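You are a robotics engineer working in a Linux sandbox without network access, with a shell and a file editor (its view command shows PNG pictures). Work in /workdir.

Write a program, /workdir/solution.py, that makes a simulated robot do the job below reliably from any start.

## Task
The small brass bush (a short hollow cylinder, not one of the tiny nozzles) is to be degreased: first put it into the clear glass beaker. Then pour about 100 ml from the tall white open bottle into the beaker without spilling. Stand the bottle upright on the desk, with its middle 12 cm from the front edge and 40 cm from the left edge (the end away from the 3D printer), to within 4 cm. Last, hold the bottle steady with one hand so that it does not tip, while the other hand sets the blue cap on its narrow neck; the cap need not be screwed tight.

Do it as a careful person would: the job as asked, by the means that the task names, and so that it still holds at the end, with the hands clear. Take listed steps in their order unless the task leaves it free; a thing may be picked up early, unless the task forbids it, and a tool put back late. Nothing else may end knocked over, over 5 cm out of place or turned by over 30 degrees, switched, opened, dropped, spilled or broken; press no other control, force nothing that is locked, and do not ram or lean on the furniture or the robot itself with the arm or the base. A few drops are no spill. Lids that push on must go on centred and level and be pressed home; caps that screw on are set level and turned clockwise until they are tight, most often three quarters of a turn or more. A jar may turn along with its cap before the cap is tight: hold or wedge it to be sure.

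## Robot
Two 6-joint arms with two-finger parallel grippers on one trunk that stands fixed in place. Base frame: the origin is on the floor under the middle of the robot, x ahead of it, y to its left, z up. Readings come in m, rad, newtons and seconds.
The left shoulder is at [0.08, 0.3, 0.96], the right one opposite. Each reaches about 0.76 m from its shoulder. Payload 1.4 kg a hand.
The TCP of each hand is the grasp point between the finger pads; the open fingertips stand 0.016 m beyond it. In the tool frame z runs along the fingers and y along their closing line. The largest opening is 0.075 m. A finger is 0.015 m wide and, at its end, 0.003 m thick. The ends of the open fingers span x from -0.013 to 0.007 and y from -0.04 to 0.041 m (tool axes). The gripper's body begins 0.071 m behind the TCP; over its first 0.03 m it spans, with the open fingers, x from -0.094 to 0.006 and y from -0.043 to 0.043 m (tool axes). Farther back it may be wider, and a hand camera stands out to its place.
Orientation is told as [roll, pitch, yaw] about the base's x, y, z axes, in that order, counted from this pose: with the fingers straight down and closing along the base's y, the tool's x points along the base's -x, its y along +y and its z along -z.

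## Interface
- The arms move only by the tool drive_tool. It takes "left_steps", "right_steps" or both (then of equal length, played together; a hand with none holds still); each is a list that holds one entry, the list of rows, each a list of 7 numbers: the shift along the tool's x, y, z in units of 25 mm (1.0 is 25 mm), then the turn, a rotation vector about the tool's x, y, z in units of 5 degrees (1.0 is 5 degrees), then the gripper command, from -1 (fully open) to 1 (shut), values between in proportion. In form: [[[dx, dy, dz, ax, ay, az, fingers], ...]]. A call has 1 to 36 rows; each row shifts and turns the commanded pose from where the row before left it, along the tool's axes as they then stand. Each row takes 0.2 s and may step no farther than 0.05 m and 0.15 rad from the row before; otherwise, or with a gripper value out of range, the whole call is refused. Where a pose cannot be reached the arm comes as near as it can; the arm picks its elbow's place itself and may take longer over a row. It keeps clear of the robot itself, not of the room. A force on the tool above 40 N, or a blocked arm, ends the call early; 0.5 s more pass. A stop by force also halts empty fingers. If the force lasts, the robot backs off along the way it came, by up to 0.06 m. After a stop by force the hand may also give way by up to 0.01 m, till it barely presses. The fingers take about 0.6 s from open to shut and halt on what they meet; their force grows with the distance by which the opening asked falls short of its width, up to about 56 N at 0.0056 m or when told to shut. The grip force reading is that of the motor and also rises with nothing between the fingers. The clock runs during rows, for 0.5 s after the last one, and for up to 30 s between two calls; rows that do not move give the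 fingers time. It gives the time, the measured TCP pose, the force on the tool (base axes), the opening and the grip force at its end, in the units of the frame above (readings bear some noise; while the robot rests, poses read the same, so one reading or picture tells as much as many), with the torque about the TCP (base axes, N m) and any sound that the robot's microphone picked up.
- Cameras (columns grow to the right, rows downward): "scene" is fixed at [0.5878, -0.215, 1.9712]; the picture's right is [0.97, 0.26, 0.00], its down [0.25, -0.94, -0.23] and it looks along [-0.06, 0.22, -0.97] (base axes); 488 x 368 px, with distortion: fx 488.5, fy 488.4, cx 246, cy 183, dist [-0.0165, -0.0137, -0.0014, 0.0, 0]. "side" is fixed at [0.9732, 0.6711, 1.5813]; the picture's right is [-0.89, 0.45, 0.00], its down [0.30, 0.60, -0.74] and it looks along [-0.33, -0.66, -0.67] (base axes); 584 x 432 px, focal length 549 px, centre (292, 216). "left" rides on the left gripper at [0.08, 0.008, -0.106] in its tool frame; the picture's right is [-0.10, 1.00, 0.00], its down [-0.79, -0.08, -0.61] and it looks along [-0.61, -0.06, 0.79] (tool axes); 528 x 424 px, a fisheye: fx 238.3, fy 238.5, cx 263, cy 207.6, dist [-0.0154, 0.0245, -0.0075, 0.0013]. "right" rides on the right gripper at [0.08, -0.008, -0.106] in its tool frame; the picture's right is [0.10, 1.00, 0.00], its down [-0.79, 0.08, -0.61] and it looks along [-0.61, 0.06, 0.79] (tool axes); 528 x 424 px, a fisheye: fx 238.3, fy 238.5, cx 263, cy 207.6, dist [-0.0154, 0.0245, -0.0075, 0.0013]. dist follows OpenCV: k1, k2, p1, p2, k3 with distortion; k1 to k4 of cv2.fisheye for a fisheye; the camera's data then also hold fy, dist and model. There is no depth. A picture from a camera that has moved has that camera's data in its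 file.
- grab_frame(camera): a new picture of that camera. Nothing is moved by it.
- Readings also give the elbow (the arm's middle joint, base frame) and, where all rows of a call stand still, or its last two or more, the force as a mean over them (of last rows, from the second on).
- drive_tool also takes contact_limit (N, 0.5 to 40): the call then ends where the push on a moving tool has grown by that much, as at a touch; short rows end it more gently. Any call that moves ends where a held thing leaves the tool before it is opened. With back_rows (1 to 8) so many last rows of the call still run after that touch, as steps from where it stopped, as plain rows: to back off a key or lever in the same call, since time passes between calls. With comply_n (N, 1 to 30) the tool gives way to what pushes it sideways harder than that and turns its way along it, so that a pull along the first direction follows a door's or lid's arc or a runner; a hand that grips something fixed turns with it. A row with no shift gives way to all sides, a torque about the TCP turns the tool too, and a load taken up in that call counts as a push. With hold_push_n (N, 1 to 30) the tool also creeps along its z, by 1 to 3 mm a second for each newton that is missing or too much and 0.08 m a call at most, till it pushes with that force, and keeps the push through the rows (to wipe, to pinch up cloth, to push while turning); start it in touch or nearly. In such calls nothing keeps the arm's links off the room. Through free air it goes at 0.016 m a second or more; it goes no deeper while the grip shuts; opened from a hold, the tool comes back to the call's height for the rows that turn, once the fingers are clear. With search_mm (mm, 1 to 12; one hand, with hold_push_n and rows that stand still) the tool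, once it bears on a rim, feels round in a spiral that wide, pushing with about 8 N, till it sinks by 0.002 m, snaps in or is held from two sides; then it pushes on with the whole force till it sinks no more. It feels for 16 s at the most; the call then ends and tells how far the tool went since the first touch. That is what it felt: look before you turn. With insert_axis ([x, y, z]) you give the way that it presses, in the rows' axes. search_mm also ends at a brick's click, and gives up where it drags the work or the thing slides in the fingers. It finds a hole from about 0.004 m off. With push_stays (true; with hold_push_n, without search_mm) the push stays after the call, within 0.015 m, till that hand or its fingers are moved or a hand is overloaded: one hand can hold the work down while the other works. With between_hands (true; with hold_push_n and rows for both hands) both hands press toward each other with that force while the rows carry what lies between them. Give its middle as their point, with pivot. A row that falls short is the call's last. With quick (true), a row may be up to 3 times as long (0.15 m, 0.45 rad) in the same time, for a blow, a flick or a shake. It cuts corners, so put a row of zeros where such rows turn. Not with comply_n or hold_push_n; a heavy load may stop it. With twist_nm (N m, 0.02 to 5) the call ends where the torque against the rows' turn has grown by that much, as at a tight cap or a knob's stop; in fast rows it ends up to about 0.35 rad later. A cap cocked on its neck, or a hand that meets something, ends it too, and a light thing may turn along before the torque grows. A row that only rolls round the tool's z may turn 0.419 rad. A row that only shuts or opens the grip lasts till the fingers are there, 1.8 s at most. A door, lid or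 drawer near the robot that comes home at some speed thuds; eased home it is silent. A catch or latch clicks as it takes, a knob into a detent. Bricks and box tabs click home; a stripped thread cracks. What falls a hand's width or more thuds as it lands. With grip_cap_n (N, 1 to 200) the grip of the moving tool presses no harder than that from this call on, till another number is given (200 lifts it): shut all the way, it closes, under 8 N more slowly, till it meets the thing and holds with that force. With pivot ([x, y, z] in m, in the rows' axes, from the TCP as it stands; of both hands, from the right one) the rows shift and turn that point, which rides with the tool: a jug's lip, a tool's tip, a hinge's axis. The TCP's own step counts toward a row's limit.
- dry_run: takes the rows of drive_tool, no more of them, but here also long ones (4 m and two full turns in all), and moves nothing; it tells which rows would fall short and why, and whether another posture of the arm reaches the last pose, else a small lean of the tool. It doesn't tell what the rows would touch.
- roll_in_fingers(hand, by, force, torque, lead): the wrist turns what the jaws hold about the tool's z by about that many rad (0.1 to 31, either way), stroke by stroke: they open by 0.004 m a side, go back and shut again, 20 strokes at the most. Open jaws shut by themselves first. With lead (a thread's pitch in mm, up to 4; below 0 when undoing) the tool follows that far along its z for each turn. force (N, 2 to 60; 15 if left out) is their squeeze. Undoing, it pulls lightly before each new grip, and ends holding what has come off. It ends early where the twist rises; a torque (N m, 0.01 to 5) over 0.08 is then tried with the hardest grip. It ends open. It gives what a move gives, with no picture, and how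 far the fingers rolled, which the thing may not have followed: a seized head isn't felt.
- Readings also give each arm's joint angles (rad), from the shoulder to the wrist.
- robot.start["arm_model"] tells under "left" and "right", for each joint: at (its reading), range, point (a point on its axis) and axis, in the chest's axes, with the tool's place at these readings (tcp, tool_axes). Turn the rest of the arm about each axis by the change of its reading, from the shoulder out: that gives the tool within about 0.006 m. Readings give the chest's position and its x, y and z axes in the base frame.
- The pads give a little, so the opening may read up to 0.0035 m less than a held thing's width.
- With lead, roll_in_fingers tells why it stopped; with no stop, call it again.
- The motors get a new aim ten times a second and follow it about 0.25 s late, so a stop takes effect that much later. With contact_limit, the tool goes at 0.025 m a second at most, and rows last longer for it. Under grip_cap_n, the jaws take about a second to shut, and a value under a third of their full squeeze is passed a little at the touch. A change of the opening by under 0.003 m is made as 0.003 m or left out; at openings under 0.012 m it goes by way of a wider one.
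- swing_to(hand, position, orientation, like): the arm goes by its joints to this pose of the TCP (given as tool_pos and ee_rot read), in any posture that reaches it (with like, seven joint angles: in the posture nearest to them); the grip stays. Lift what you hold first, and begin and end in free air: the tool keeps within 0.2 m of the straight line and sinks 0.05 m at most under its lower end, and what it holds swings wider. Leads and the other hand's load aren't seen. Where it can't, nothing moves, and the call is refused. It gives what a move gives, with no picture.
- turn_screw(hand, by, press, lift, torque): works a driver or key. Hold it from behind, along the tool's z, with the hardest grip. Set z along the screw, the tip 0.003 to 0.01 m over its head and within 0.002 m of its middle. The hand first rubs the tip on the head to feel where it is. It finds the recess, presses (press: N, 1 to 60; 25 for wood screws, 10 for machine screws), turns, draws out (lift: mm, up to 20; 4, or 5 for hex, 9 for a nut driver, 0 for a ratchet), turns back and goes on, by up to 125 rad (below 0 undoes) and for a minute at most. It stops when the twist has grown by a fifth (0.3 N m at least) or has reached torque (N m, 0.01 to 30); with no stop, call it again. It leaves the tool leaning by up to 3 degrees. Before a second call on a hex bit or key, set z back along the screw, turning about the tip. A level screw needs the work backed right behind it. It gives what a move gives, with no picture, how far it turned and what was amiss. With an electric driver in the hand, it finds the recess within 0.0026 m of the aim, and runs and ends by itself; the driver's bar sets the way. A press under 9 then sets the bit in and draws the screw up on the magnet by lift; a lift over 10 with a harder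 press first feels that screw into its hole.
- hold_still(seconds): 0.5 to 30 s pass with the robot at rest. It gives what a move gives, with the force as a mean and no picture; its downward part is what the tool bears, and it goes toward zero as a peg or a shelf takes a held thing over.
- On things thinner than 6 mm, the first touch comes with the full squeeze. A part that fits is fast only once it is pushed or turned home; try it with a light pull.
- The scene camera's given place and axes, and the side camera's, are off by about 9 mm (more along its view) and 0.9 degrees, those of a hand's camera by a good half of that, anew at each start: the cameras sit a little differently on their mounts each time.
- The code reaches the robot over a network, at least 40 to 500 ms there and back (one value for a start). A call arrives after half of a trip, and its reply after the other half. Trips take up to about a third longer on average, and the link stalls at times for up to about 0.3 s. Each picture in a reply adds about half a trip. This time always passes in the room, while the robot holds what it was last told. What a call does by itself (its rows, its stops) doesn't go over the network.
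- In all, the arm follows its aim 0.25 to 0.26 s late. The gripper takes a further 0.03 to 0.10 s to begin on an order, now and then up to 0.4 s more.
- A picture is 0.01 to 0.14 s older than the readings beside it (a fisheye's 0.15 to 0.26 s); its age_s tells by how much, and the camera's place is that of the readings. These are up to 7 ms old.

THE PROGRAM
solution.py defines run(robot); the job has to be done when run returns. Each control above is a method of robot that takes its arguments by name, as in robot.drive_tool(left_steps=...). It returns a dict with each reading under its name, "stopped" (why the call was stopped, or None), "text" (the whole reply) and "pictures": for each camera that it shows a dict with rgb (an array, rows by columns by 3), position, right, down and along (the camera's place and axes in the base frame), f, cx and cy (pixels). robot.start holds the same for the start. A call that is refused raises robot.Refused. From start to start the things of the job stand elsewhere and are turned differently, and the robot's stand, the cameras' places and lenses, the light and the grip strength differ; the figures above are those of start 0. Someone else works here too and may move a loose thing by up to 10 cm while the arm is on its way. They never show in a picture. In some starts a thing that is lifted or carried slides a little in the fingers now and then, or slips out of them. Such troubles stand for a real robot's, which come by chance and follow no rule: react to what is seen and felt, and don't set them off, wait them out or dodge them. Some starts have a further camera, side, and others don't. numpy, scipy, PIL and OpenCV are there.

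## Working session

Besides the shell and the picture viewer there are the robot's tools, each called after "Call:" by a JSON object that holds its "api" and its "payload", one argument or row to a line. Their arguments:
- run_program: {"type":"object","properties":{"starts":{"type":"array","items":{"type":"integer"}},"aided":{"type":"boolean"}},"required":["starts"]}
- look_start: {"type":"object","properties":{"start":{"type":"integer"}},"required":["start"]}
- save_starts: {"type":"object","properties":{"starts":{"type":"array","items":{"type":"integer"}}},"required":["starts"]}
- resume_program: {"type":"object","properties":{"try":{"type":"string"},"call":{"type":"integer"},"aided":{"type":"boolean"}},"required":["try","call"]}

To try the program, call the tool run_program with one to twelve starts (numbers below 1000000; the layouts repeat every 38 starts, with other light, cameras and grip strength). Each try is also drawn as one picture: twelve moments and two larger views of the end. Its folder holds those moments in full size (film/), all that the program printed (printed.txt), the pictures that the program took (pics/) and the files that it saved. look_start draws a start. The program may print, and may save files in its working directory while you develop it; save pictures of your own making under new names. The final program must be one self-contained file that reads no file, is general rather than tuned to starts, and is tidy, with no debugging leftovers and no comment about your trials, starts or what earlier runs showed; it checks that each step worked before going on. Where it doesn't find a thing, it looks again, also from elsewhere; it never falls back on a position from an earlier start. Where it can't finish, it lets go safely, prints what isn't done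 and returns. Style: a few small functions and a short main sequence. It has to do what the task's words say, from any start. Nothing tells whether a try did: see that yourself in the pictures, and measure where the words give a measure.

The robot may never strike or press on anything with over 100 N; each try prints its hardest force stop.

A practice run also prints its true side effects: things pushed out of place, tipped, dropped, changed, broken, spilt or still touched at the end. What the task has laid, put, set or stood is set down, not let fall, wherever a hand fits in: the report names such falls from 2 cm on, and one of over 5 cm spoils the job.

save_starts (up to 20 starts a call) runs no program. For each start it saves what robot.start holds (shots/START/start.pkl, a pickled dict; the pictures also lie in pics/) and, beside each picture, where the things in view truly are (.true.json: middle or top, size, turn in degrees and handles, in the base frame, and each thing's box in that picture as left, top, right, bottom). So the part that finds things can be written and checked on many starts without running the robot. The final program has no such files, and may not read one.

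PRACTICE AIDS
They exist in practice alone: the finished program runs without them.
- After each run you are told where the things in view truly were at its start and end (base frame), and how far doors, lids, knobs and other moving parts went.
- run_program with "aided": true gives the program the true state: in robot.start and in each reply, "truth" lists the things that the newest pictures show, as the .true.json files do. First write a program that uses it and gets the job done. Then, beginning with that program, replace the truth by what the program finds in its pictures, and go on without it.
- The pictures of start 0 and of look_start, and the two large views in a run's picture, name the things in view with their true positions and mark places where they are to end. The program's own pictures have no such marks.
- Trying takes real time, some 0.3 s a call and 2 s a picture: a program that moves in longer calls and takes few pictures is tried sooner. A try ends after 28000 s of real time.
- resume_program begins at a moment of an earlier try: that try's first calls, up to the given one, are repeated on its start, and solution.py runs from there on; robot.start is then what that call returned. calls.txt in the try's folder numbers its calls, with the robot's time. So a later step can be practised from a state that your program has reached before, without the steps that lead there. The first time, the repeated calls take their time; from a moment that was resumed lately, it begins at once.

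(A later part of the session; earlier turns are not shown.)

```bash
cd /workdir; wc -l dev/src/*; sed -n 1,420p solution.py
```

```text
  123 dev/src/10_geom.py
  362 dev/src/20_see.py
  179 dev/src/25_arm.py
  157 dev/src/28_plan.py
  250 dev/src/30_scene.py
  136 dev/src/40_steps.py
  281 dev/src/50_bottle.py
  152 dev/src/60_cap.py
   51 dev/src/70_main.py
 1691 total
"""Degrease the brass bush: bush into the beaker, pour 100 ml, stand the bottle, set its cap on.

The hand cameras do all the finding. The same pictures calibrate the arms, whose readings are
some degrees off: the room's straight edges give a camera's bearing, the things give its place.
Poses are 4 x 4 matrices in the base frame; most helpers also take stacks of them.
"""
from contextlib import suppress
from copy import copy
from dataclasses import dataclass, replace
from functools import lru_cache

import cv2
import numpy as np
from numpy import radians
from numpy.linalg import inv, norm
from scipy.optimize import least_squares
from scipy.spatial import cKDTree
from scipy.spatial.transform import Rotation

X, Y, Z = np.eye(3)
DESK_HEIGHT = 0.75
DESK_DEPTH = 0.60


class Trouble(Exception):
    """A step cannot be finished."""


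class Setback(Trouble):
    """A step has gone wrong in a way that another try may mend."""


class Slip(Exception):
    """A held thing has left the fingers."""


# ---------------------------------------------------------------- poses

def shift(offset):
    offset = np.asarray(offset, float)
    pose = np.tile(np.eye(4), offset.shape[:-1] + (1, 1))
    pose[..., :3, 3] = offset
    return pose


def turn(axis, angle=1.0):
    vector = np.asarray(axis, float) * np.asarray(angle, float)[..., None]
    pose = shift(0 * vector)
    pose[..., :3, :3] = Rotation.from_rotvec(vector.reshape(-1, 3)).as_matrix().reshape(vector.shape + (3,))
    return pose


def place(pose):
    return pose[..., :3, 3]


def rotation_vector(pose):
    return Rotation.from_matrix(pose[..., :3, :3].reshape(-1, 3, 3)).as_rotvec().reshape(place(pose).shape)


def carry(pose, points):
    return points @ pose[..., :3, :3].swapaxes(-1, -2) + place(pose)[..., None, :]


def unit(vectors):
    return vectors / (norm(vectors, axis=-1, keepdims=True) + 1e-12)


def pointing(yaw, tilt):
    """The hand's bearing with a level closing line and the fingers tilted forward from straight down."""
    return turn(Z, yaw) @ turn(Y, np.pi - np.asarray(tilt))


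def line(start, end, step=0.02):
    """Poses along the straight way from start (left out) to end."""
    way, twist = place(end) - place(start), rotation_vector(inv(start) @ end)
    count = int(max(norm(way), 0.25 * norm(twist)) / step) + 1
    share = np.arange(1, count + 1) / count
    return shift(share[:, None] * way) @ start @ turn(twist, share)


def grid(*axes):
    """All combinations of the given values, as one flat array for each axis."""
    return [a.ravel() for a in np.meshgrid(*axes, indexing='ij')]


# ---------------------------------------------------------------- kinematics

LINKS = np.array([0.264, 0.2522, 0.0739])
ELBOW_KINK = 0.2402
LEAST_BEND = 0.3            # a straighter elbow does not come to rest
WRIST_TO_TCP = np.array([0.044, 0.0, 0.1666])
JOINT_LOW = np.array([-1.9, -1.5, ELBOW_KINK + LEAST_BEND, -1.5, -1.5, -2.0])
JOINT_HIGH = np.array([1.9, 2.0, 3.0, 1.5, 1.5, 2.0])


def skeleton(base, joints):
    """Shoulder, elbow, forearm's end and wrist, and the tool's pose."""
    azimuth, pitches = joints[..., 0], np.cumsum(joints[..., 1:4], -1)
    slopes = pitches - [0, ELBOW_KINK, 0]
    outward = np.stack([np.cos(azimuth), np.sin(azimuth), 0 * azimuth], -1)[..., None, :]
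    links = (LINKS * np.sin(slopes))[..., None] * outward + (LINKS * np.cos(slopes))[..., None] * Z
    bones = base + np.cumsum(np.concatenate([0.02 * outward, links], -2), -2)
    tool = (shift(bones[..., 3, :]) @ turn(Z, azimuth) @ turn(Y, pitches[..., 2])
            @ turn(X, joints[..., 4]) @ turn(Z, joints[..., 5]) @ shift(WRIST_TO_TCP))
    return bones, tool


def solve_joints(base, tool, least_bend=0.0):
    """Joint angles for a tool pose, or for the nearest one where it is too far."""
    wrist = place(tool @ shift(-WRIST_TO_TCP)) - base
    azimuth = np.arctan2(wrist[..., 1], wrist[..., 0])
    m = turn(Z, -azimuth) @ tool
    pitch = np.arctan2(m[..., 0, 2], m[..., 2, 2]) % (2 * np.pi)
    out = np.hypot(wrist[..., 0], wrist[..., 1]) - 0.02 - LINKS[2] * np.sin(pitch)
    up = wrist[..., 2] - LINKS[2] * np.cos(pitch)
    a, b = LINKS[:2]
    bend = np.arccos(np.clip((out ** 2 + up ** 2 - a * a - b * b) / (2 * a * b), -1, np.cos(least_bend)))
    shoulder = np.arctan2(out, up) - np.arctan2(b * np.sin(bend), a + b * np.cos(bend))
    elbow = bend + ELBOW_KINK
    return np.stack([azimuth, shoulder, elbow, pitch - shoulder - elbow,
                     -np.arcsin(np.clip(m[..., 1, 2], -1, 1)), np.arctan2(m[..., 1, 0], m[..., 1, 1])], -1)


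# ---------------------------------------------------------------- shapes

@dataclass(eq=False)
class Thing:
    """A solid of revolution. Its own frame has the origin under its middle and z up its axis."""
    name: str
    profile: tuple          # (radius, height) from the foot to the top
    tint: tuple             # the mix of log red, green and blue in which it outshines the desk
    contrast: float         # by about how much at the least
    topless: bool = False   # whether its outline leaves out the top face

    @property
    def radius(self):
        return self.profile[0][0]

    @property
    def height(self):
        return self.profile[-1][1]


GREY = (1 / 3, 1 / 3, 1 / 3)
BUSH = Thing('brass bush', ((0.008, 0), (0.008, 0.016)), (1, 0, -1), 0.6)
BEAKER = Thing('beaker', ((0.035, 0), (0.035, 0.095)), GREY, 0.15)
BOTTLE = Thing('bottle', ((0.033, 0), (0.033, 0.110), (0.0135, 0.137), (0.0135, 0.155)), GREY, 0.8)
CAP = Thing('cap', ((0.017, 0), (0.017, 0.016)), (-1, 0, 1), 0.6)
CAP_WALL = replace(CAP, topless=True)       # at a grazing view the cap's top looks grey


def outline(thing, eye, detail=6):
    """Points round a thing's silhouette as seen from eye, both in its own frame."""
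    radius, height = np.array(thing.profile, float).T
    away, above = norm(eye[..., :2], axis=-1, keepdims=True), eye[..., 2:]
    flare = np.diff(radius) / np.diff(height)
    grazing = np.arccos(np.clip((radius[1:] + flare * (above - height[1:])) / away, -1, 1))
    grazing = np.concatenate([np.pi * (above < 0), grazing, np.pi * (above > height[-1]) * (not thing.topless)], -1)
    knots = 2 * len(radius)
    blend = np.maximum(0, 1 - abs(np.arange((knots - 1) * detail + 1)[:, None] / detail - np.arange(knots)))
    blend = np.concatenate([blend, blend[-2::-1]])
    angle = np.repeat(grazing, 2, -1)[..., 1:-1] @ blend.T
    angle[..., len(blend) // 2 + 1:] *= -1
    angle += np.arctan2(eye[..., 1:2], eye[..., :1])
    radius, height = blend @ np.repeat(radius, 2), blend @ np.repeat(height, 2)
    return np.stack([radius * np.cos(angle), radius * np.sin(angle), height + 0 * angle], -1)


# Cross-sections along the tool's z: (z, least x, most x, thickness). A finger's start at its pad.
FINGER = ((0.016, -0.011, 0.006, 0.003), (0.0, -0.022, 0.006, 0.009), (-0.02, -0.04, 0.006, 0.019),
          (-0.03, -0.06, 0.006, 0.025), (-0.042, -0.097, 0.006, 0.031), (-0.06, -0.097, 0.006, 0.031))
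PALM = ((-0.06, -0.097, 0.008, 0.045), (-0.085, -0.097, 0.008, 0.045))
MOTOR = ((-0.085, -0.074, -0.014, 0.03), (-0.17, -0.074, -0.014, 0.03))
FINGERTIP = np.array([0.006, 0.0015, 0.016])
CAMERA_RADIUS = 0.016


def hand_parts(opening):
    """The corners of each cross-section of the two fingers, the palm and the motor."""
    fingers = [(z, back, front, opening / 2, opening / 2 + thick) for z, back, front, thick in FINGER]
    body = [[(z, back, front, -half, half) for z, back, front, half in rows] for rows in (PALM, MOTOR)]
    finger, palm, motor = (np.array([[(back, low, z), (front, low, z), (front, high, z), (back, high, z)]
                                     for z, back, front, low, high in rows]) for rows in (fingers, *body))
    return [finger, finger * [1, -1, 1], palm, motor]


# ---------------------------------------------------------------- pictures

class View:
    """A picture from a hand's camera, with the joint readings that go with it."""

    def __init__(self, arm, picture, opening):
        self.arm, self.opening = arm, opening
        self.joints = solve_joints(arm.base, camera_pose(picture) @ inv(arm.mount))
        self.focal = np.array([picture['f'], picture['fy']])
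        self.centre = np.array([picture['cx'], picture['cy']])
        angle = np.linspace(0, 1.3, 300)
        self.lens = angle, angle * np.polyval([*picture['dist'][::-1], 1], angle ** 2)
        self.rgb = cv2.GaussianBlur(picture['rgb'].astype(np.float32), (0, 0), 0.6)
        self.logs = np.log(self.rgb + 6)
        self.free = self.unhidden()
        self.lines = self.straight_edges()

    @property
    def camera(self):
        return arm_model(self.arm.base, self.joints, self.arm.errors)[1] @ mount_model(self.arm.mount, self.arm.errors)

    def pixels(self, points):
        """Where points of the camera's frame show."""
        off_axis = np.hypot(points[..., 0], points[..., 1]) + 1e-9
        bent = np.interp(np.arctan2(off_axis, points[..., 2]), *self.lens)
        return points[..., :2] * (bent / off_axis)[..., None] * self.focal + self.centre

    def rays(self, pixels):
        flat = (pixels - self.centre) / self.focal
        angle = np.interp(norm(flat, axis=-1, keepdims=True), *self.lens[::-1])
        return np.concatenate([unit(flat) * np.sin(angle), np.cos(angle)], -1)

    def project(self, points):
        return self.pixels(carry(inv(self.camera), points))

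    def unhidden(self):
        """1 where the picture shows the room, 0 on the own hand and outside the lens."""
        free = np.zeros(self.rgb.shape[:2], np.float32)
        cv2.circle(free, self.centre.astype(int).tolist(), int(1.08 * self.focal[0]), 1, -1)
        to_camera = inv(mount_model(self.arm.mount, self.arm.errors))
        for part in hand_parts(self.opening):
            for pair in zip(part, part[1:]):
                corners = np.concatenate(pair)
                points = (corners[:, None] + corners).reshape(-1, 3) / 2
                cv2.fillConvexPoly(free, cv2.convexHull(self.pixels(carry(to_camera, points)).astype(np.int32)), 0)
        return cv2.erode(free, np.ones((9, 9)), borderValue=0)

    def whole(self):
        """This view with nothing left out, for an outline that runs along the fingers."""
        view = copy(self)
        view.free = np.ones_like(self.free)
        return view

    def without(self, points, margin=3):
        """This view with what covers these points left out."""
        view, cover = copy(self), np.zeros_like(self.free)
        cv2.fillConvexPoly(cover, cv2.convexHull(self.project(points).round().astype(np.int32)), 1)
        view.free = self.free * (1 - cv2.dilate(cover, np.ones((2 * margin + 1, 2 * margin + 1))))
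        return view

    def straight_edges(self):
        """For each straight edge: the normal of its plane, the ray to its middle, its angular error."""
        grey = (16 * np.sqrt(self.rgb.mean(-1))).clip(0, 255).astype(np.uint8)
        ends = cv2.createLineSegmentDetector(cv2.LSD_REFINE_STD, 1.0, 0.6, 1.0).detect(grey)[0]
        ends = np.zeros((0, 2, 2)) if ends is None else ends.reshape(-1, 2, 2)
        length = norm(ends[:, 0] - ends[:, 1], axis=-1)
        keep = (length > 14) & (sample(self.free, ends).min(-1) > 0.5)
        rays = self.rays(ends[keep])
        return unit(np.cross(rays[:, 0], rays[:, 1])), unit(rays.sum(1)), 0.005 + 0.35 / length[keep]


def camera_pose(picture):
    axes = np.array([picture['right'], picture['down'], picture['along']]).T
    return shift(picture['position']) @ turn(Rotation.from_matrix(axes).as_rotvec())


def sample(image, pixels):
    flat = np.float32(pixels).reshape(-1, 2)
    sheet = np.resize(flat, (len(flat) // 1024 + 1, 1024, 2))
    values = cv2.remap(image, sheet, None, cv2.INTER_LINEAR).reshape(-1, *image.shape[2:])
    return values[:len(flat)].reshape(pixels.shape[:-1] + image.shape[2:])


def pieces(pixels):
    """Middles, outward normals and lengths of the pieces of an outline in the picture."""
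    step = np.diff(pixels, axis=-2)
    return pixels[..., 1:, :] - step / 2, unit(step[..., ::-1] * [-1, 1]), norm(step, axis=-1)


def silhouette(view, thing, pose, detail):
    to_camera = inv(view.camera) @ pose
    points = outline(thing, place(inv(to_camera)), detail)
    return points, *pieces(view.pixels(carry(to_camera, points)))


def match(views, thing, poses, width):
    """How well the thing stands out at each pose, from -1 to 1; hidden outline counts for nothing."""
    total, seen = 0, 0
    for view in views:
        _, middle, normal, length = silhouette(view, thing, poses, 4)
        weight = sample(view.free, middle) * length / length.sum(-1, keepdims=True)
        shade = cv2.GaussianBlur(view.logs @ np.float32(thing.tint), (0, 0), width / 3)
        step = sample(shade, middle - width * normal) - sample(shade, middle + width * normal)
        score = np.interp(step / thing.contrast, (-1, 1, 4, 8), (-1, 1, 1, 0))
        if thing is BOTTLE:         # before the light wall, a faint edge of either sign has to do
            along = width * normal[..., ::-1] * [-1, 1]
            askew = sample(shade, middle - along) - sample(shade, middle + along)
            score = np.where(abs(step) < 0.5, 0.8 * (step ** 2 - askew ** 2) / (step ** 2 + askew ** 2 + 0.01), score)
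        total = total + (weight * score).sum(-1)
        seen = seen + weight.sum(-1)
    return total / np.maximum(seen, 0.7 * np.sqrt(len(views)))


def search(views, thing, low, high, width=2.0, taken=()):
    """The best place on the desk between two corners and off the taken (spot, radius) pairs, and its match."""
    for step in (0.005, 0.0015):
        x, y = grid(*[np.arange(a, b + step, step) for a, b in zip(low, high)])
        feet = np.stack([x, y, np.full_like(x, DESK_HEIGHT)], -1)
        scores = np.concatenate([match(views, thing, shift(part), width)
                                 for part in np.array_split(feet, len(feet) // 4000 + 1)])
        for spot, radius in taken:
            scores[norm(feet - spot, axis=-1) < radius + thing.radius - 0.005] = -1
        best = feet[scores.argmax()]
        low, high = best[:2] - 0.006, best[:2] + 0.006
    return best, scores.max()


def trace(view, thing, pose, span):
    """Looks across the expected outline for the real one.

    Gives outline points in the thing's frame, the planes through the lens that they
    are seen in, and the share of the outline that each stands for.
    """
    points, middle, normal, length = silhouette(view, thing, pose, 10)
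    across = np.arange(-span - 1, span + 1.01, 0.25)
    comb = middle[:, None] + across[:, None] * normal[:, None]
    colour, shade = sample(view.rgb, comb), sample(view.logs, comb) @ thing.tint
    jump = norm(colour[:, :-8] - colour[:, 8:], axis=-1)
    rise = jump / 30 if thing is BOTTLE else (shade[:, :-8] - shade[:, 8:]) / thing.contrast
    strength = jump * np.clip(rise, 0, 1)
    peak = (strength * np.exp(-0.5 * (across[4:-4] / span) ** 2)).argmax(1)
    rows = np.arange(len(peak))
    near = np.maximum(strength - 0.7 * strength[rows, peak, None], 0)
    near *= abs(np.arange(strength.shape[1]) - peak[:, None]) < 6
    edge = middle + (near @ across[4:-4] / (near.sum(1) + 1e-9))[:, None] * normal
    along = normal[:, ::-1] * [-1, 1]
    askew = norm(sample(view.rgb, edge + 2 * along) - sample(view.rgb, edge - 2 * along), axis=-1)
    good = (rise[rows, peak] > 0.3) & (askew < 0.7 * jump[rows, peak])
    good &= (sample(view.free, edge) > 0.5) & (length > 0.05)
    planes = unit(np.cross(view.rays(edge), view.rays(edge + along)))
    return ((points[1:] + points[:-1]) / 2)[good], planes[good], (length / length.sum())[good]


def soften(errors, scale=1.0):
    """Residuals whose squares grow only slowly for outliers."""
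    return np.sign(errors) * scale * np.sqrt(np.log1p((errors / scale) ** 2))


def off_plane(points, planes):
    """How far points of the camera's frame lie from their planes, in about pixels."""
    return 240 * (unit(points) * planes).sum(-1)


def measure(views, thing, pose, slack, lean=1e-4, spans=(5, 3, 2)):
    """Fits a thing's pose to its outlines. Gives the pose, the traces and the share of outline that fits."""
    middle = shift(Z * thing.height / 2)
    lenses = [inv(view.camera) for view in views]
    prior = np.r_[np.broadcast_to(slack, 3), lean, lean, 0.25]       # the last is the swelling by blur, in pixels

    def moved(change):
        return shift(change[:3]) @ pose @ middle @ turn([*change[3:5], 0]) @ inv(middle)

    def misses(change):
        return np.concatenate([off_plane(carry(lens @ moved(change), points), planes)
                               for lens, (points, planes, _) in zip(lenses, traces)]) + change[5]

    change = np.zeros(6)
    for span in spans:
        traces = [trace(view, thing, moved(change), span) for view in views]
        shares = np.concatenate([share for _, _, share in traces])
        change = least_squares(lambda c: np.r_[soften(misses(c), span / 4) * 10 * np.sqrt(shares), c / prior],
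                               change, x_scale=prior, method='lm').x
    return moved(change), traces, shares[abs(misses(change)) < 1].sum() / len(views)


def fingertips(view):
    """The fingertips that stand out against a light wall, as (point of the tool, ray) pairs."""
    found = []
    to_camera = inv(mount_model(view.arm.mount, view.arm.errors))
    for sign in (1, -1) if view.opening > 0.03 else (0,):
        tip = (FINGERTIP + Y * view.opening / 2) * [1, sign, 1]
        pixel, root = view.pixels(carry(to_camera, np.array([tip, tip + [0, sign * 0.004, -0.02]])))
        outward = unit(pixel - root)
        along, across = np.mgrid[-30:22:0.25, -24:24:0.25]
        window = pixel + along[..., None] * outward + across[..., None] * outward[::-1] * [-1, 1]
        grey = sample(view.rgb.mean(-1), window)
        dark, light = np.percentile(grey[:40], 5), np.median(grey[-60:])
        _, labels, stats, _ = cv2.connectedComponentsWithStats(np.uint8(grey < (dark + light) / 2))
        if light < 1.6 * dark or len(stats) < 2:
            continue
        finger = labels == 1 + stats[1:, cv2.CC_STAT_AREA].argmax()
        end = finger & (along > along[finger].max() - 3)
        if along[end].max() < 20 and np.ptp(across[end]) < 10:
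            found.append((tip, view.rays(window[end].mean(0) + outward)))
    return found


# ---------------------------------------------------------------- calibration

# An arm's errors: six joint offsets, the sag of three joints, the camera's turn and shift
# on its mount, the shoulder's shift. Together they leave the TCP about where it reads at the home pose.
USUAL_ERRORS = np.r_[radians([0.8, 1.6, 1.8, 4, 2, 4]), radians([0.6, 0.9, 0.7]),
                     radians([0.5, 0.5, 0.5]), [0.004, 0.004, 0.006], [0.04, 0.03, 0.02]]
LEVERS = np.array([[1, 0, 0], [0.7, 1, 0], [0.3, 0.4, 1]])


def joint_errors(joints, errors):
    sag = np.sin(np.cumsum(joints[..., 1:4], -1) - [0, ELBOW_KINK, 0]) @ LEVERS * errors[..., 6:9]
    return errors[..., :6] + sag @ np.eye(6)[1:4]


def mount_model(mount, errors):
    return mount @ shift(errors[..., 12:15]) @ turn(errors[..., 9:12])


def arm_model(base, joints, errors):
    return skeleton(base + errors[..., None, 15:], joints + joint_errors(joints, errors))


def stack(groups, widths):
    """Joins the groups' arrays column by column, with a first column that tells each row's group."""
    columns = [np.concatenate([np.zeros((0, w)), *[np.reshape(g[i], (-1, w)) for g in groups]])
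               for i, w in enumerate(widths)]
```

```bash
cd /workdir && sed -n 470,1060p solution.py
```

```text
    start = np.concatenate([arm.errors for arm in arms] + [spot[:2] for spot in spots])
    count = len(arms) * len(USUAL_ERRORS)

    def residuals(values, scale):
        errors, feet = values[:count].reshape(len(arms), -1), values[count:].reshape(-1, 2)
        cameras = arm_model(bases, joints, errors[arm_of])[1] @ mount_model(mounts, errors[arm_of])
        return np.r_[lines(cameras, scale), outlines(cameras, feet, scale), own(errors, scale),
                     (values - start)[count:] / 0.1]

    values = start
    for scale in scales:
        values = least_squares(residuals, values, args=(1.5 * scale,), x_scale=0.01, method='lm', ftol=1e-4).x
    for arm, errors in zip(arms, values[:count].reshape(len(arms), -1)):
        arm.errors = errors
    for spot, foot in zip(spots, values[count:].reshape(-1, 2)):
        spot[:2] = foot


# ---------------------------------------------------------------- arms

FULL_OPENING = 0.075
PLAY = radians([0.23, 0.62, 0.3, 0.3, 0.33, 0.27])      # by how much each soft joint trails its command
SAG = radians([0, 0.65, 0.55, 1.3, 0, 0])               # how far the bottle's weight draws each joint down


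@dataclass
class Hand:
    """How wide a hand is open, what it holds, that thing's pose in the tool's frame, and how finely to model it."""
    opening: float = FULL_OPENING
    load: Thing = None
    hold: np.ndarray = None
    spacing: float = 0.032


class Arm:
    """One arm. Joint angles are as read; poses are true ones, by the calibration so far."""

    def __init__(self, robot, name):
        self.robot, self.name = robot, name
        self.side = 1 if name == 'left' else -1
        self.base = np.array([0.06, 0.3 * self.side, 0.96])
        self.errors, self.tips = np.zeros(len(USUAL_ERRORS)), []
        self.note(robot.start)
        self.mount = inv(skeleton(self.base, self.joints)[1]) @ camera_pose(robot.start['pictures'][name])
        self.home, self.aim, self.grip = self.joints, self.joints, -1.0
        self.load, self.hold = None, None       # the held thing and its pose in the tool's frame
        self.misses = 0                         # grasps in a row that came up empty

    def note(self, reply):
        bearing = Rotation.from_euler('xyz', reply[f'{self.name}_ee_rot']).as_rotvec()
        self.joints = solve_joints(self.base, shift(reply[f'{self.name}_tool_pos']) @ turn(bearing) @ turn(Y, np.pi))
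        self.opening, self.time = reply[f'{self.name}_grip_width'], reply['time']

    @property
    def pose(self):
        return arm_model(self.base, self.joints, self.errors)[1]

    @property
    def hand(self):
        return Hand(self.opening, self.load, self.hold)

    @property
    def holds(self):
        """Whether the fingers are still as far apart as the load is wide."""
        return self.load is not None and self.opening > 1.6 * self.load.radius - 0.003

    def azimuth(self, spot):
        return np.arctan2(spot[1] - self.base[1], spot[0] - self.base[0])

    def joints_for(self, poses):
        joints = solve_joints(self.base + self.errors[15:], poses)
        return joints - joint_errors(joints, self.errors)

    def room(self, poses):
        """About how far each pose is within reach."""
        joints = self.joints_for(poses)
        above = 0.1 * (joints - JOINT_LOW)
        above[..., 2] = 0.002 + (np.cos(LEAST_BEND / 2) - np.cos((joints[..., 2] - ELBOW_KINK).clip(0) / 2)) / 2
        return np.minimum(above, 0.1 * (JOINT_HIGH - joints)).min(-1)

    def paced(self, way, speed):
        """One set of joint angles for each row along a way, which starts and ends gently."""
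        way = np.concatenate([np.linspace(a, b, 8) for a, b in zip(way, way[1:])])
        tools, steps = skeleton(self.base, way)[1], abs(np.diff(way, axis=0))
        moves = inv(tools[:-1]) @ tools[1:]
        effort = np.max([steps.max(1) / 0.1, steps[:, 2] / (0.15 * np.maximum(way[1:, 2] - ELBOW_KINK, 0.2)),
                         norm(place(moves), axis=1) / 0.035, norm(rotation_vector(moves), axis=1) / 0.12], 0)
        effort = np.r_[0, np.cumsum(effort / speed + 1e-9)]
        index = np.arange(int(effort[-1]) + 1)
        if len(index) > 2:
            index = np.arange(len(index) + 2)
        pace = np.minimum(np.minimum(index + 1, len(index) - index), 3)
        return np.stack([np.interp(np.cumsum(pace) / pace.sum() * effort[-1], effort, q) for q in way.T], -1)

    def drive(self, aims, **options):
        """Commands these joint angles, one set a row. Tells whether all rows ran."""
        for first in range(0, len(aims), 36):
            tools = skeleton(self.base, np.vstack([self.aim, aims[first:first + 36]]))[1]
            moves = inv(tools[:-1]) @ tools[1:]
            rows = np.c_[place(moves) / 0.025, rotation_vector(moves) / radians(5), np.full(len(moves), self.grip)]
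            reply = self.robot.drive_tool(**{f'{self.name}_steps': [rows.tolist()]}, **options)
            self.note(reply)
            behind = norm(place(tools[-1] - skeleton(self.base, self.joints)[1]))
            astray = 'out of reach' in reply['text'] or behind > 0.045
            halted = reply['stopped'] or astray
            self.aim = self.joints if halted else aims[first:first + 36][-1]
            if astray and not reply['stopped']:
                self.aim_at(reply)
            if self.load is not None and not self.holds:
                lost, self.load = self.load, None
                raise Slip(f'the {lost.name} has left the fingers')
            if halted:
                return False
        return True

    def aim_at(self, reply):
        """Commands the pose that was read. Rows are steps, so after one fell short the command has to be known anew."""
        position, bearing, joints = (reply[f'{self.name}_{key}'] for key in ('tool_pos', 'ee_rot', 'joint angles'))
        with suppress(self.robot.Refused):
            self.note(self.robot.swing_to(hand=self.name, position=position, orientation=bearing, like=joints))

    def command(self, aims, speed):
        aims = solve_joints(self.base, skeleton(self.base, aims)[1], LEAST_BEND)
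        return self.drive(self.paced(np.vstack([self.aim, aims.clip(JOINT_LOW - 0.025, JOINT_HIGH + 0.025)]), speed))

    def follow(self, way, speed=1.0):
        """Goes through these joint angles. The command leads each joint by as much as it trails."""
        way, sag = np.vstack([self.joints, way]), SAG * (self.load is BOTTLE)
        leads = [(self.aim + sag - self.joints).clip(-PLAY - 0.02, PLAY + 0.02)]
        for step in np.diff(way, axis=0):
            usual = PLAY * np.clip(step / 0.005, -1, 1)
            afresh = abs(step) > np.where((usual - leads[-1]) * step > 0, 0.001, 0.02)
            leads.append(np.where(afresh, usual, leads[-1]))
        return self.command(way - sag + [leads[1], *leads[1:]], speed)

    def press(self, pose, depth):
        """Edges toward the pose's place in plan and pushes deeper by depth. Gives how far the hand has sunk."""
        height = place(self.pose)[2]
        self.command(self.aim - self.joints + self.joints_for(shift(Z * (height - depth - place(pose)[2])) @ pose), 0.1)
        return height - place(self.pose)[2]

    def reach(self, poses, speed):
        """Goes through these poses, and on to the last if it is stopped on the way."""
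        way = self.joints_for(poses).reshape(-1, 6)
        for _ in range(3):
            if self.follow(way, speed):
                return
            way = way[min(abs(way - self.joints).max(1).argmin() + 1, len(way) - 1):]
        raise Trouble(f'the {self.name} arm is blocked')

    def settle(self, pose, within=0.002, tries=5):
        """Corrects the command until the hand is at the pose."""
        for _ in range(tries):
            if norm(place(self.pose - pose)) < within and norm(rotation_vector(inv(pose) @ self.pose)) < 10 * within:
                break
            self.follow(self.joints_for(pose))

    def glide(self, pose, stride=1.0, speed=0.5):
        """Goes straight to the pose, aiming anew after each stride. Tells whether nothing stopped it."""
        return all(self.follow(self.joints_for(line(self.pose, goal)), speed) for goal in line(self.pose, pose, stride))

    def land(self, pose):
        """Sinks from a pose just above the desk until the hand, or its load, rests on it lightly."""
        self.follow(self.joints_for(shift(-0.005 * Z) @ pose), 0.1)
        for _ in range(3):
            sunk = self.press(pose, 0.004)
            if sunk < 0.002:
                break

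    def rise(self):
        """Goes straight up out of the things on the desk, as far as the arm reaches."""
        poses = shift(np.outer(np.arange(0.02, DESK_HEIGHT + 0.23 - place(self.pose)[2], 0.02), Z)) @ self.pose
        poses = poses[np.cumprod(self.room(poses) > 0).astype(bool)]
        if len(poses):
            self.follow(self.joints_for(poses), 0.7)

    def rest(self, rows=1, **options):
        return self.drive(np.tile(self.aim, (rows, 1)), **options)

    def open(self, width=FULL_OPENING):
        self.grip = max(1 - 2 * width / FULL_OPENING, -1.0)
        self.load = None
        self.rest(2)

    def squeeze(self, force):
        self.grip = 1.0
        if not self.rest(5, grip_cap_n=force):
            self.rest(5, grip_cap_n=force)

    def look(self, rows=1):
        if rows:
            self.rest(rows)
        return View(self, self.robot.grab_frame(camera=self.name)['pictures'][self.name], self.opening)


# ---------------------------------------------------------------- clearance

def box(low, high):
    """A block: its middle, its half sizes, and a radius that is added round its plan."""
    return [*np.add(low, high) / 2, *np.subtract(high, low) / 2, 0]


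def post(x, y, radius, height, foot=0.0):
    return [x, y, foot + height / 2, 0, 0, height / 2, radius]


TRUNK = box((-0.4, -0.45, 0), (0.17, 0.45, 0.94))
# The workplace, from the desk's front left corner.
FURNISHINGS = np.array([
    box((0.05, 0.09, -0.7), (0.7, 1, 0.17)),         # next desk
    box((0.68, -2, -0.7), (1, 1, 2)),                # wall
    box((0.47, -2, 0.41), (1, 1, 2)),                # bins on the wall
    box((0.16, -2, 0), (0.7, -0.75, 0.7)),           # printer
    box((0.03, -2, 0), (0.2, -0.76, 0.15)),          # its base
    box((0.2, -0.72, 0), (0.32, -0.61, 0.25)),       # test tower and spray bottle
    post(0.412, -0.553, 0.085, 0.075),               # bowl
    post(0.061, -0.585, 0.055, 0.010),               # note pad
    post(0.268, -0.452, 0.045, 0.015),               # nozzle packet
    post(0.158, -0.092, 0.028, 0.005),               # key tags
    post(0.25, -0.113, 0.028, 0.005)])


def block_distance(points, block):
    x, y, up = np.moveaxis(abs(points - np.float32(block[:3])) - np.float32(block[3:6]), -1, 0)
    flat = np.hypot(x.clip(0), y.clip(0)) + np.maximum(x, y).clip(None, 0) - np.float32(block[6])
    return np.hypot(flat.clip(0), up.clip(0)) + np.maximum(flat, up).clip(None, 0)


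def between(a, b, spacing):
    """Evenly spread blends of two arrays of points, ends included."""
    return np.linspace(a, b, int(norm(a - b, axis=-1).max() / spacing) + 2)


@lru_cache(maxsize=None)
def hand_points(opening, spacing):
    """Points on the hand, in the tool's frame."""
    points = []
    for part in hand_parts(opening):
        for a, b in zip(part, part[1:]):
            sheet = between(a, b, spacing)
            sheet = between(sheet[..., [0, 3], :], sheet[..., [1, 2], :], spacing)
            points.append(between(sheet[..., 0, :], sheet[..., 1, :], spacing).reshape(-1, 3))
    return np.unique(np.concatenate(points).round(5), axis=0)


def thing_points(thing):
    profile = np.array(thing.profile)
    rings = np.concatenate([between(a, b, 0.03)[:-1] for a, b in zip(profile, profile[1:])] + [profile[-1:]])
    return carry(turn(Z, np.arange(12) * np.pi / 6), rings[:, :1] * X + rings[:, 1:] * Z).reshape(-1, 3)


def arm_balls(arm, joints, hand):
    """Balls that cover the arm from its elbow on, and its load: middles, radii, and which may touch the desk."""
    bones, tool = arm_model(arm.base, joints, arm.errors)
    unturned = arm_model(arm.base, joints * [1, 1, 1, 1, 0, 0], arm.errors)[1]
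    links = np.concatenate([np.linspace(bones[..., 1, :], bones[..., 2, :], 6, axis=-2), bones[..., 3:, :],
                            carry(unturned, np.array([[-0.105, 0, -0.175]]))], -2)
    camera = place(arm.mount) + np.outer([0.005, -0.025, -0.055], X) - 0.005 * Z
    own = hand_points(hand.opening, hand.spacing)
    held = np.zeros((0, 3)) if hand.load is None else carry(hand.hold, thing_points(hand.load))
    middles = np.concatenate([links, carry(tool, np.concatenate([camera, own, held]))], -2)
    counts = [links.shape[-2], len(camera), len(own), len(held)]
    low = np.r_[np.zeros(sum(counts[:2]), bool), own[:, 2] > -0.025, np.ones(len(held), bool)]
    return np.float32(middles), np.repeat([0.04, 0.013, 0, 0], counts), low


def risk(margins):
    """What speaks against a way that has these margins."""
    return np.where(margins > 0, np.exp(-margins.clip(0) / 0.005), np.inf)


def best_of(faults, ways):
    """The least fault and its way."""
    return (faults.min(), ways[faults.argmin()]) if len(faults) else (np.inf, None)


def choose(options, complaint):
    """The option that begins with the least fault."""
    best = min(options, key=lambda option: option[0], default=(np.inf,))
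    if best[0] == np.inf:
        raise Trouble(complaint)
    return best


class Space:
    """What one arm has to keep clear of: the desk, some blocks and the other arm.

    After setbacks, chance has a say among good ways, so that each try differs from the last.
    """

    def __init__(self, arm, blocks, other, setbacks):
        self.arm, self.blocks = arm, blocks
        self.chance, self.whim = np.random.default_rng(setbacks), 0.016 if setbacks else 0.0
        middles, radii, _ = other
        self.trees = {radius: cKDTree(middles[..., radii == radius, :].reshape(-1, 3)) for radius in set(radii)}

    def apart(self, points):
        """How far points are from the other arm."""
        return np.min([tree.query(points, distance_upper_bound=0.09 + radius)[0] - radius - 0.004
                       for radius, tree in self.trees.items()], 0)

    def sight_gaps(self, eyes, target):
        """How far the other arm stays from the lines of sight to a target."""
        return self.apart(np.linspace(eyes, target, 12, axis=-2)[..., :-2, :]).min(-1)

    def gaps(self, joints, hand, landing=False):
        """The least gap at each set of joint angles. In landing, fingertips and load may near the desk."""
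        middles, radii, low = arm_balls(self.arm, joints, hand)
        gaps = middles[..., 2] - DESK_HEIGHT + landing * (0.006 + 0.02 * low)
        for block in self.blocks:
            gaps = np.minimum(gaps, block_distance(middles, block))
        return (np.minimum(gaps, self.apart(middles)) - radii).min(-1)

    def margins(self, ways, hand):
        """For each row of poses, the least gap or spare reach; 0.025 and more count as plenty."""
        margins = np.minimum(self.arm.room(ways).min(-1), 0.025 - self.whim * self.chance.random(len(ways)))
        for part in np.array_split(np.flatnonzero(margins > 0), len(ways) // 100 + 1):
            if len(part):
                gaps = self.gaps(self.arm.joints_for(ways[part]), hand, landing=True)
                margins[part] = np.minimum(margins[part], gaps.min(-1))
        return margins

    def vias(self, poses, offsets):
        """Joint angles with a bent elbow near these poses, which are offset in x, y, z, yaw and tilt."""
        poses = shift(offsets[..., :3] + place(poses)) @ turn(Z, offsets[..., 3]) @ shift(-place(poses)) @ poses
        tools = skeleton(self.arm.base, self.arm.joints_for(poses @ turn(Y, offsets[..., 4])))[1]
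        return solve_joints(self.arm.base, tools, least_bend=0.5).clip(JOINT_LOW, JOINT_HIGH)

    def route(self, goal, hand):
        """Joint angles of a short way to the goal with clearance, by two random via points; or None."""
        arm = self.arm
        ends = np.array([arm.joints, arm.joints_for(goal)])
        end_poses = arm_model(arm.base, ends, arm.errors)[1]
        end_gaps = self.gaps(ends, hand)
        offsets, spread = np.zeros((1, 2, 5)), np.array([0.08, 0.08, 0.08, 0.3, 0.2])
        for attempt in range(7):
            vias = self.vias(end_poses, offsets) if attempt else ends[None]
            knots = np.stack(np.broadcast_arrays(ends[0], vias[:, 0], vias[:, 1], ends[1]), 1)
            ways = np.hstack([np.linspace(knots[:, i], knots[:, i + 1], n, axis=1) for i, n in enumerate((8, 18, 8))])
            track = place(arm_model(arm.base, ways, arm.errors)[1])
            from_ends = (norm(track[:, :, None] - place(end_poses), axis=-1) - 0.02).clip(0)
            wanted = (end_gaps + 0.4 * from_ends).min(-1).clip(None, 0.03)
            lack = ((wanted - self.gaps(ways, hand)) / (wanted.clip(0) + 0.005)).max(1).clip(0.1)
            length = (norm(np.diff(track, axis=1), axis=-1) + 0.1 * abs(np.diff(ways, axis=1)).max(-1)).sum(1)
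            best = np.argmin(length + 1.5 * lack)
            if lack[best] < 0.2 and attempt != 1:
                break
            guess = offsets[best] if attempt else np.array([-0.02, 0, 0.06, 0, 0])
            offsets = np.r_[offsets[best, None], guess + spread * 0.8 ** attempt * self.chance.normal(size=(50, 2, 5))]
        return knots[best, 1:] if lack[best] < 0.6 else None


# ---------------------------------------------------------------- the desk

WORK_AREA = np.array([[0.15, -0.36], [0.9, 0.36]])
DESK_MIDDLE = np.array([0.17, -0.3, 0.0])           # from the desk's front left corner


def on_desk(point):
    return np.array([point[0], point[1], DESK_HEIGHT])


def edge_contrast(views, axis, level, span, outward):
    """How clearly, in the best view, the dark desk ends along each line at which coordinate axis has a level."""
    points = np.zeros((len(level), 40, 3)) + DESK_HEIGHT * Z
    points[..., axis], points[..., 1 - axis] = level[:, None], np.linspace(*span, 40)
    best = 0
    for view in views:
        inner, outer = (view.project(points + side * outward * np.eye(3)[axis]) for side in (-0.006, 0.006))
        above = (level - place(view.camera)[axis]) * outward > 0
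        weight = sample(view.free, inner) * sample(view.free, outer) * above[:, None]
        shade = view.logs.mean(-1)
        best = np.maximum(best, weight * np.clip(2 * (sample(shade, outer) - sample(shade, inner)), 0, 1))
    return best


def find_corner(views):
    """The desk's front left corner; or None."""
    fronts = np.arange(0.05, 0.6, 0.002)
    depthwise = (edge_contrast(views, 0, fronts, (-0.15, 0.2), -1).mean(-1)
                 + edge_contrast(views, 0, fronts + DESK_DEPTH, (-0.05, 0.2), 1).mean(-1))
    front = fronts[depthwise > 0.9 * depthwise.max()].mean()
    lefts = np.arange(0.1, 0.55, 0.002)
    sideways = edge_contrast(views, 1, lefts, (front + 0.05, front + DESK_DEPTH - 0.05), 1)
    unbroken = np.quantile(sideways, 0.3, axis=-1) > 0.4
    if depthwise.max() < 0.6 or not unbroken.any():
        return None
    return np.array([front, lefts[unbroken & (lefts < lefts[unbroken][0] + 0.02)].mean(), DESK_HEIGHT])


class Scene:
    """Where the things stand, and the views that tell so."""

    def __init__(self, arms):
        self.arms, self.views, self.sightings = arms, [], []
        self.spots, self.corner, self.setbacks = {}, None, 0
        self.loose = [BOTTLE, CAP, BUSH, BEAKER]        # the things that are either on the desk or in a hand

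    def refit(self, scales=(1,)):
        calibrate(self.arms, self.views, self.sightings, scales)

    def sight(self, view, thing, spot, slack=0.004):
        """Enters the thing's outline in this view as evidence, if it shows well at that spot."""
        pose, (seen,), share = measure([view], thing, shift(spot), slack)
        if share > 0.4:
            self.sightings.append((view, spot, seen))
        return place(pose) if share > 0.4 else None

    def first_fit(self):
        """Calibrates from scratch by the two things that a single picture shows for sure."""
        self.sightings = []
        self.refit((8, 4, 2, 1))
        for thing in (CAP, BOTTLE):
            finds = []
            for view in self.views:
                foot, score = search([view], thing, *WORK_AREA, width=3.5)
                pose, (seen,), share = measure([view], thing, shift(foot), 0.02, spans=(8, 5, 3, 2))
                if score > 0.5 and share > 0.5:
                    finds.append((view, place(pose), seen))
            if finds:
                spot = on_desk(np.median([foot for _, foot, _ in finds], axis=0))
                self.sightings += [(view, spot, seen) for view, foot, seen in finds if norm(foot - spot) < 0.07]
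        self.refit((4, 2, 1))

    def study(self):
        """Finds the desk and the things in all views so far. Tells whether none is missing."""
        self.first_fit()
        self.corner = find_corner(self.views)
        if self.corner is None:
            return False
        self.spots, self.sightings = {}, []
        for thing in self.loose:
            spot, score = search(self.views, thing, *self.desk_area(), taken=self.taken(thing))
            if score > 0.35:
                self.spots[thing] = spot
                for view in self.views:
                    self.sight(view, thing, spot)
        self.refit()
        return len(self.spots) == len(self.loose)

    def desk_area(self):
        return self.corner[:2] + [0, -0.66], self.corner[:2] + [DESK_DEPTH, 0]

    def taken(self, but):
        """Where the other things leave no room for this one. The bush has room in the beaker."""
        return [(spot, thing.radius) for thing, spot in self.spots.items()
                if thing is not but and {but, thing} != {BUSH, BEAKER}]

    def space(self, arm, skip=(), more=(), other=None):
        """What the arm must keep clear of. other may give the other arm's joints and hand as they will be."""
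        if self.corner is None:
            blocks = [box((0.15, -1, 0), (1, 1, 0.9))]
        else:
            blocks = [*FURNISHINGS + np.r_[self.corner, np.zeros(4)]]
        for thing, spot in self.spots.items():
            if thing not in skip:
                blocks += [post(*spot[:2], radius, height, spot[2]) for radius, height in thing.profile[1::2]]
        partner = self.partner(arm)
        balls = arm_balls(partner, *other or (partner.joints, partner.hand))
        return Space(arm, [TRUNK, *blocks, *more], balls, self.setbacks)

    def partner(self, arm):
        return self.arms[1 - self.arms.index(arm)]

    def holder(self, thing):
        return next((arm for arm in self.arms if arm.load is thing), None)

    def free_arms(self):
        return [arm for arm in self.arms if arm.load is None]

    def travel(self, arm, pose, speed=1.0):
        """Takes the hand to the pose by a clear way."""
        for _ in range(3):
            route = self.space(arm).route(pose, arm.hand)
            if route is None:
                break
            if all(arm.follow(joints, speed) for joints in route if abs(joints - arm.joints).max() > 0.03):
                return arm.settle(pose, 0.004, 3)
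        raise Setback(f'the {arm.name} arm finds no clear way')

    def park(self, arm):
        arm.rise()
        self.travel(arm, posture(arm, *PARKED))

    def find(self, view, thing, foot, lead=None):
        """The thing's foot near the given one, and its trace; or None.

        With lead, a place farther off is taken instead if its match is better by that much.
        """
        if thing is BEAKER and BOTTLE in self.spots:
            view = view.without(self.spots[BOTTLE] + thing_points(BOTTLE))
        width = np.clip(0.9 / norm(foot - place(view.camera)), 2, 6)
        near, score = search([view], thing, foot[:2] - 0.012, foot[:2] + 0.012, width)
        places = [(near, score)]
        if lead and score + lead < 1 and sample(view.free, view.project(foot + thing_points(thing))).mean() > 0.3:
            taken = [*self.taken(thing), (on_desk(place(view.camera)), 0.04)]
            other, rival = search([view], thing, foot[:2] - 0.13, foot[:2] + 0.13, width, taken)
            if rival > max(score + lead, 0.55):
                places.insert(0, (other, rival))
        for start, score in places:
            pose, (seen,), share = measure([view], thing, shift(start), 0.005, spans=(8, 5, 3, 2))
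            enough = np.interp(score, (0.8, 0.9), (0.42 if lead else 0.25, 0.05))      # a toppled thing fits badly
            if share > enough and max(score, share - 0.25) > (0.35 if norm(place(pose) - foot) < 0.015 else 0.55):
                return place(pose), seen
        return None

    def watch(self, arm, target):
        """Takes a picture and learns from it. Makes sure that the target is where it was."""
        view, expected = arm.look(), self.spots[target].copy()
        for thing, spot in list(self.spots.items()):
            found = self.find(view, thing, spot, 0.2 if thing is target else 0.45)
            if found:
                if norm(found[0] - spot) > (0.02 if thing is target else 0.03):
                    self.spots[thing] = on_desk(found[0])
                self.sightings.append((view, self.spots[thing], found[1]))
            elif thing is target:
                del self.spots[thing]
        self.views.append(view)
        self.refit()
        if target not in self.spots or norm(self.spots[target] - expected) > 0.015:
            raise Setback(f'the {target.name} is not where it was')

    def glance(self, arm, thing, foot):
        """The foot of a thing close by, as seen from where the hand is now; None if it is not there."""
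        view = arm.look()
        found = self.find(view, thing, foot)
        if not found:
            return None
        change, sight = found[0] - foot, unit(foot - place(view.camera))
        change -= 0.7 * (change @ sight) * sight        # a picture tells the bearing better than the range
        return foot + change if norm(change) < 0.012 else None

    def seek(self, thing):
        """Looks all over the desk for a thing that is not where it was."""
        for lookouts in LOOKOUTS:
            for arm in self.arms:
                if arm.load is BOTTLE:
                    continue
                if arm.load is None:
                    arm.open()
                views = []
                for lookout in lookouts:
                    with suppress(Setback):
                        self.travel(arm, posture(arm, *lookout))
                        views.append(arm.look())
                self.park(arm)
                spot, score = search(views, thing, *self.desk_area(), taken=self.taken(thing)) if views else (None, 0)
                if score > 0.56:
                    self.spots[thing] = spot
                    return
        raise Trouble(f'the {thing.name} is not found')


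# ---------------------------------------------------------------- survey

# Poses of the left hand, mirrored for the right one: x, y, z, and yaw and tilt in degrees.
PARKED = (0.27, 0.33, 1.03, 0, 12)
LOOKOUTS = (((0.28, 0.17, 1.0, -18, 10), (0.42, 0.02, 1.0, -12, 20), (0.52, 0.12, 1.0, -62, 30)),
            ((0.4, 0.2, 1.0, -35, 20), (0.54, 0.1, 0.99, -5, 38), (0.42, -0.03, 0.98, -35, 30)))


def posture(arm, x, y, z, yaw, tilt):
    return shift([x, y * arm.side, z]) @ pointing(radians(yaw) * arm.side, radians(tilt))


def sight_fingertips(scene, arm):
    """Holds the fingers up against the wall, open and shut, to learn how the camera sits."""
    for across in (0.08, 0.02, 0.14):
        arm.follow(arm.joints_for(posture(arm, 0.48, across * arm.side, 0.99, -5, 50)))
        for width in (0, FULL_OPENING):
            arm.open(width)
            view = arm.look()
            arm.tips += fingertips(view)
        scene.views.append(view)
        if len(arm.tips) >= 3:
            break


def survey(scene):
    """Looks over the desk with both hands, from more places if need be, until all things are found."""
    for arm in scene.arms:
        arm.glide(posture(arm, *PARKED), speed=1.0)
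    for lookouts in LOOKOUTS:
        for arm in scene.arms:
            for lookout in lookouts:
                arm.follow(arm.joints_for(posture(arm, *lookout)))
                scene.views.append(arm.look())
            if not arm.tips:
                sight_fingertips(scene, arm)
            arm.follow(arm.joints_for(posture(arm, *PARKED)))
        if scene.study():
```

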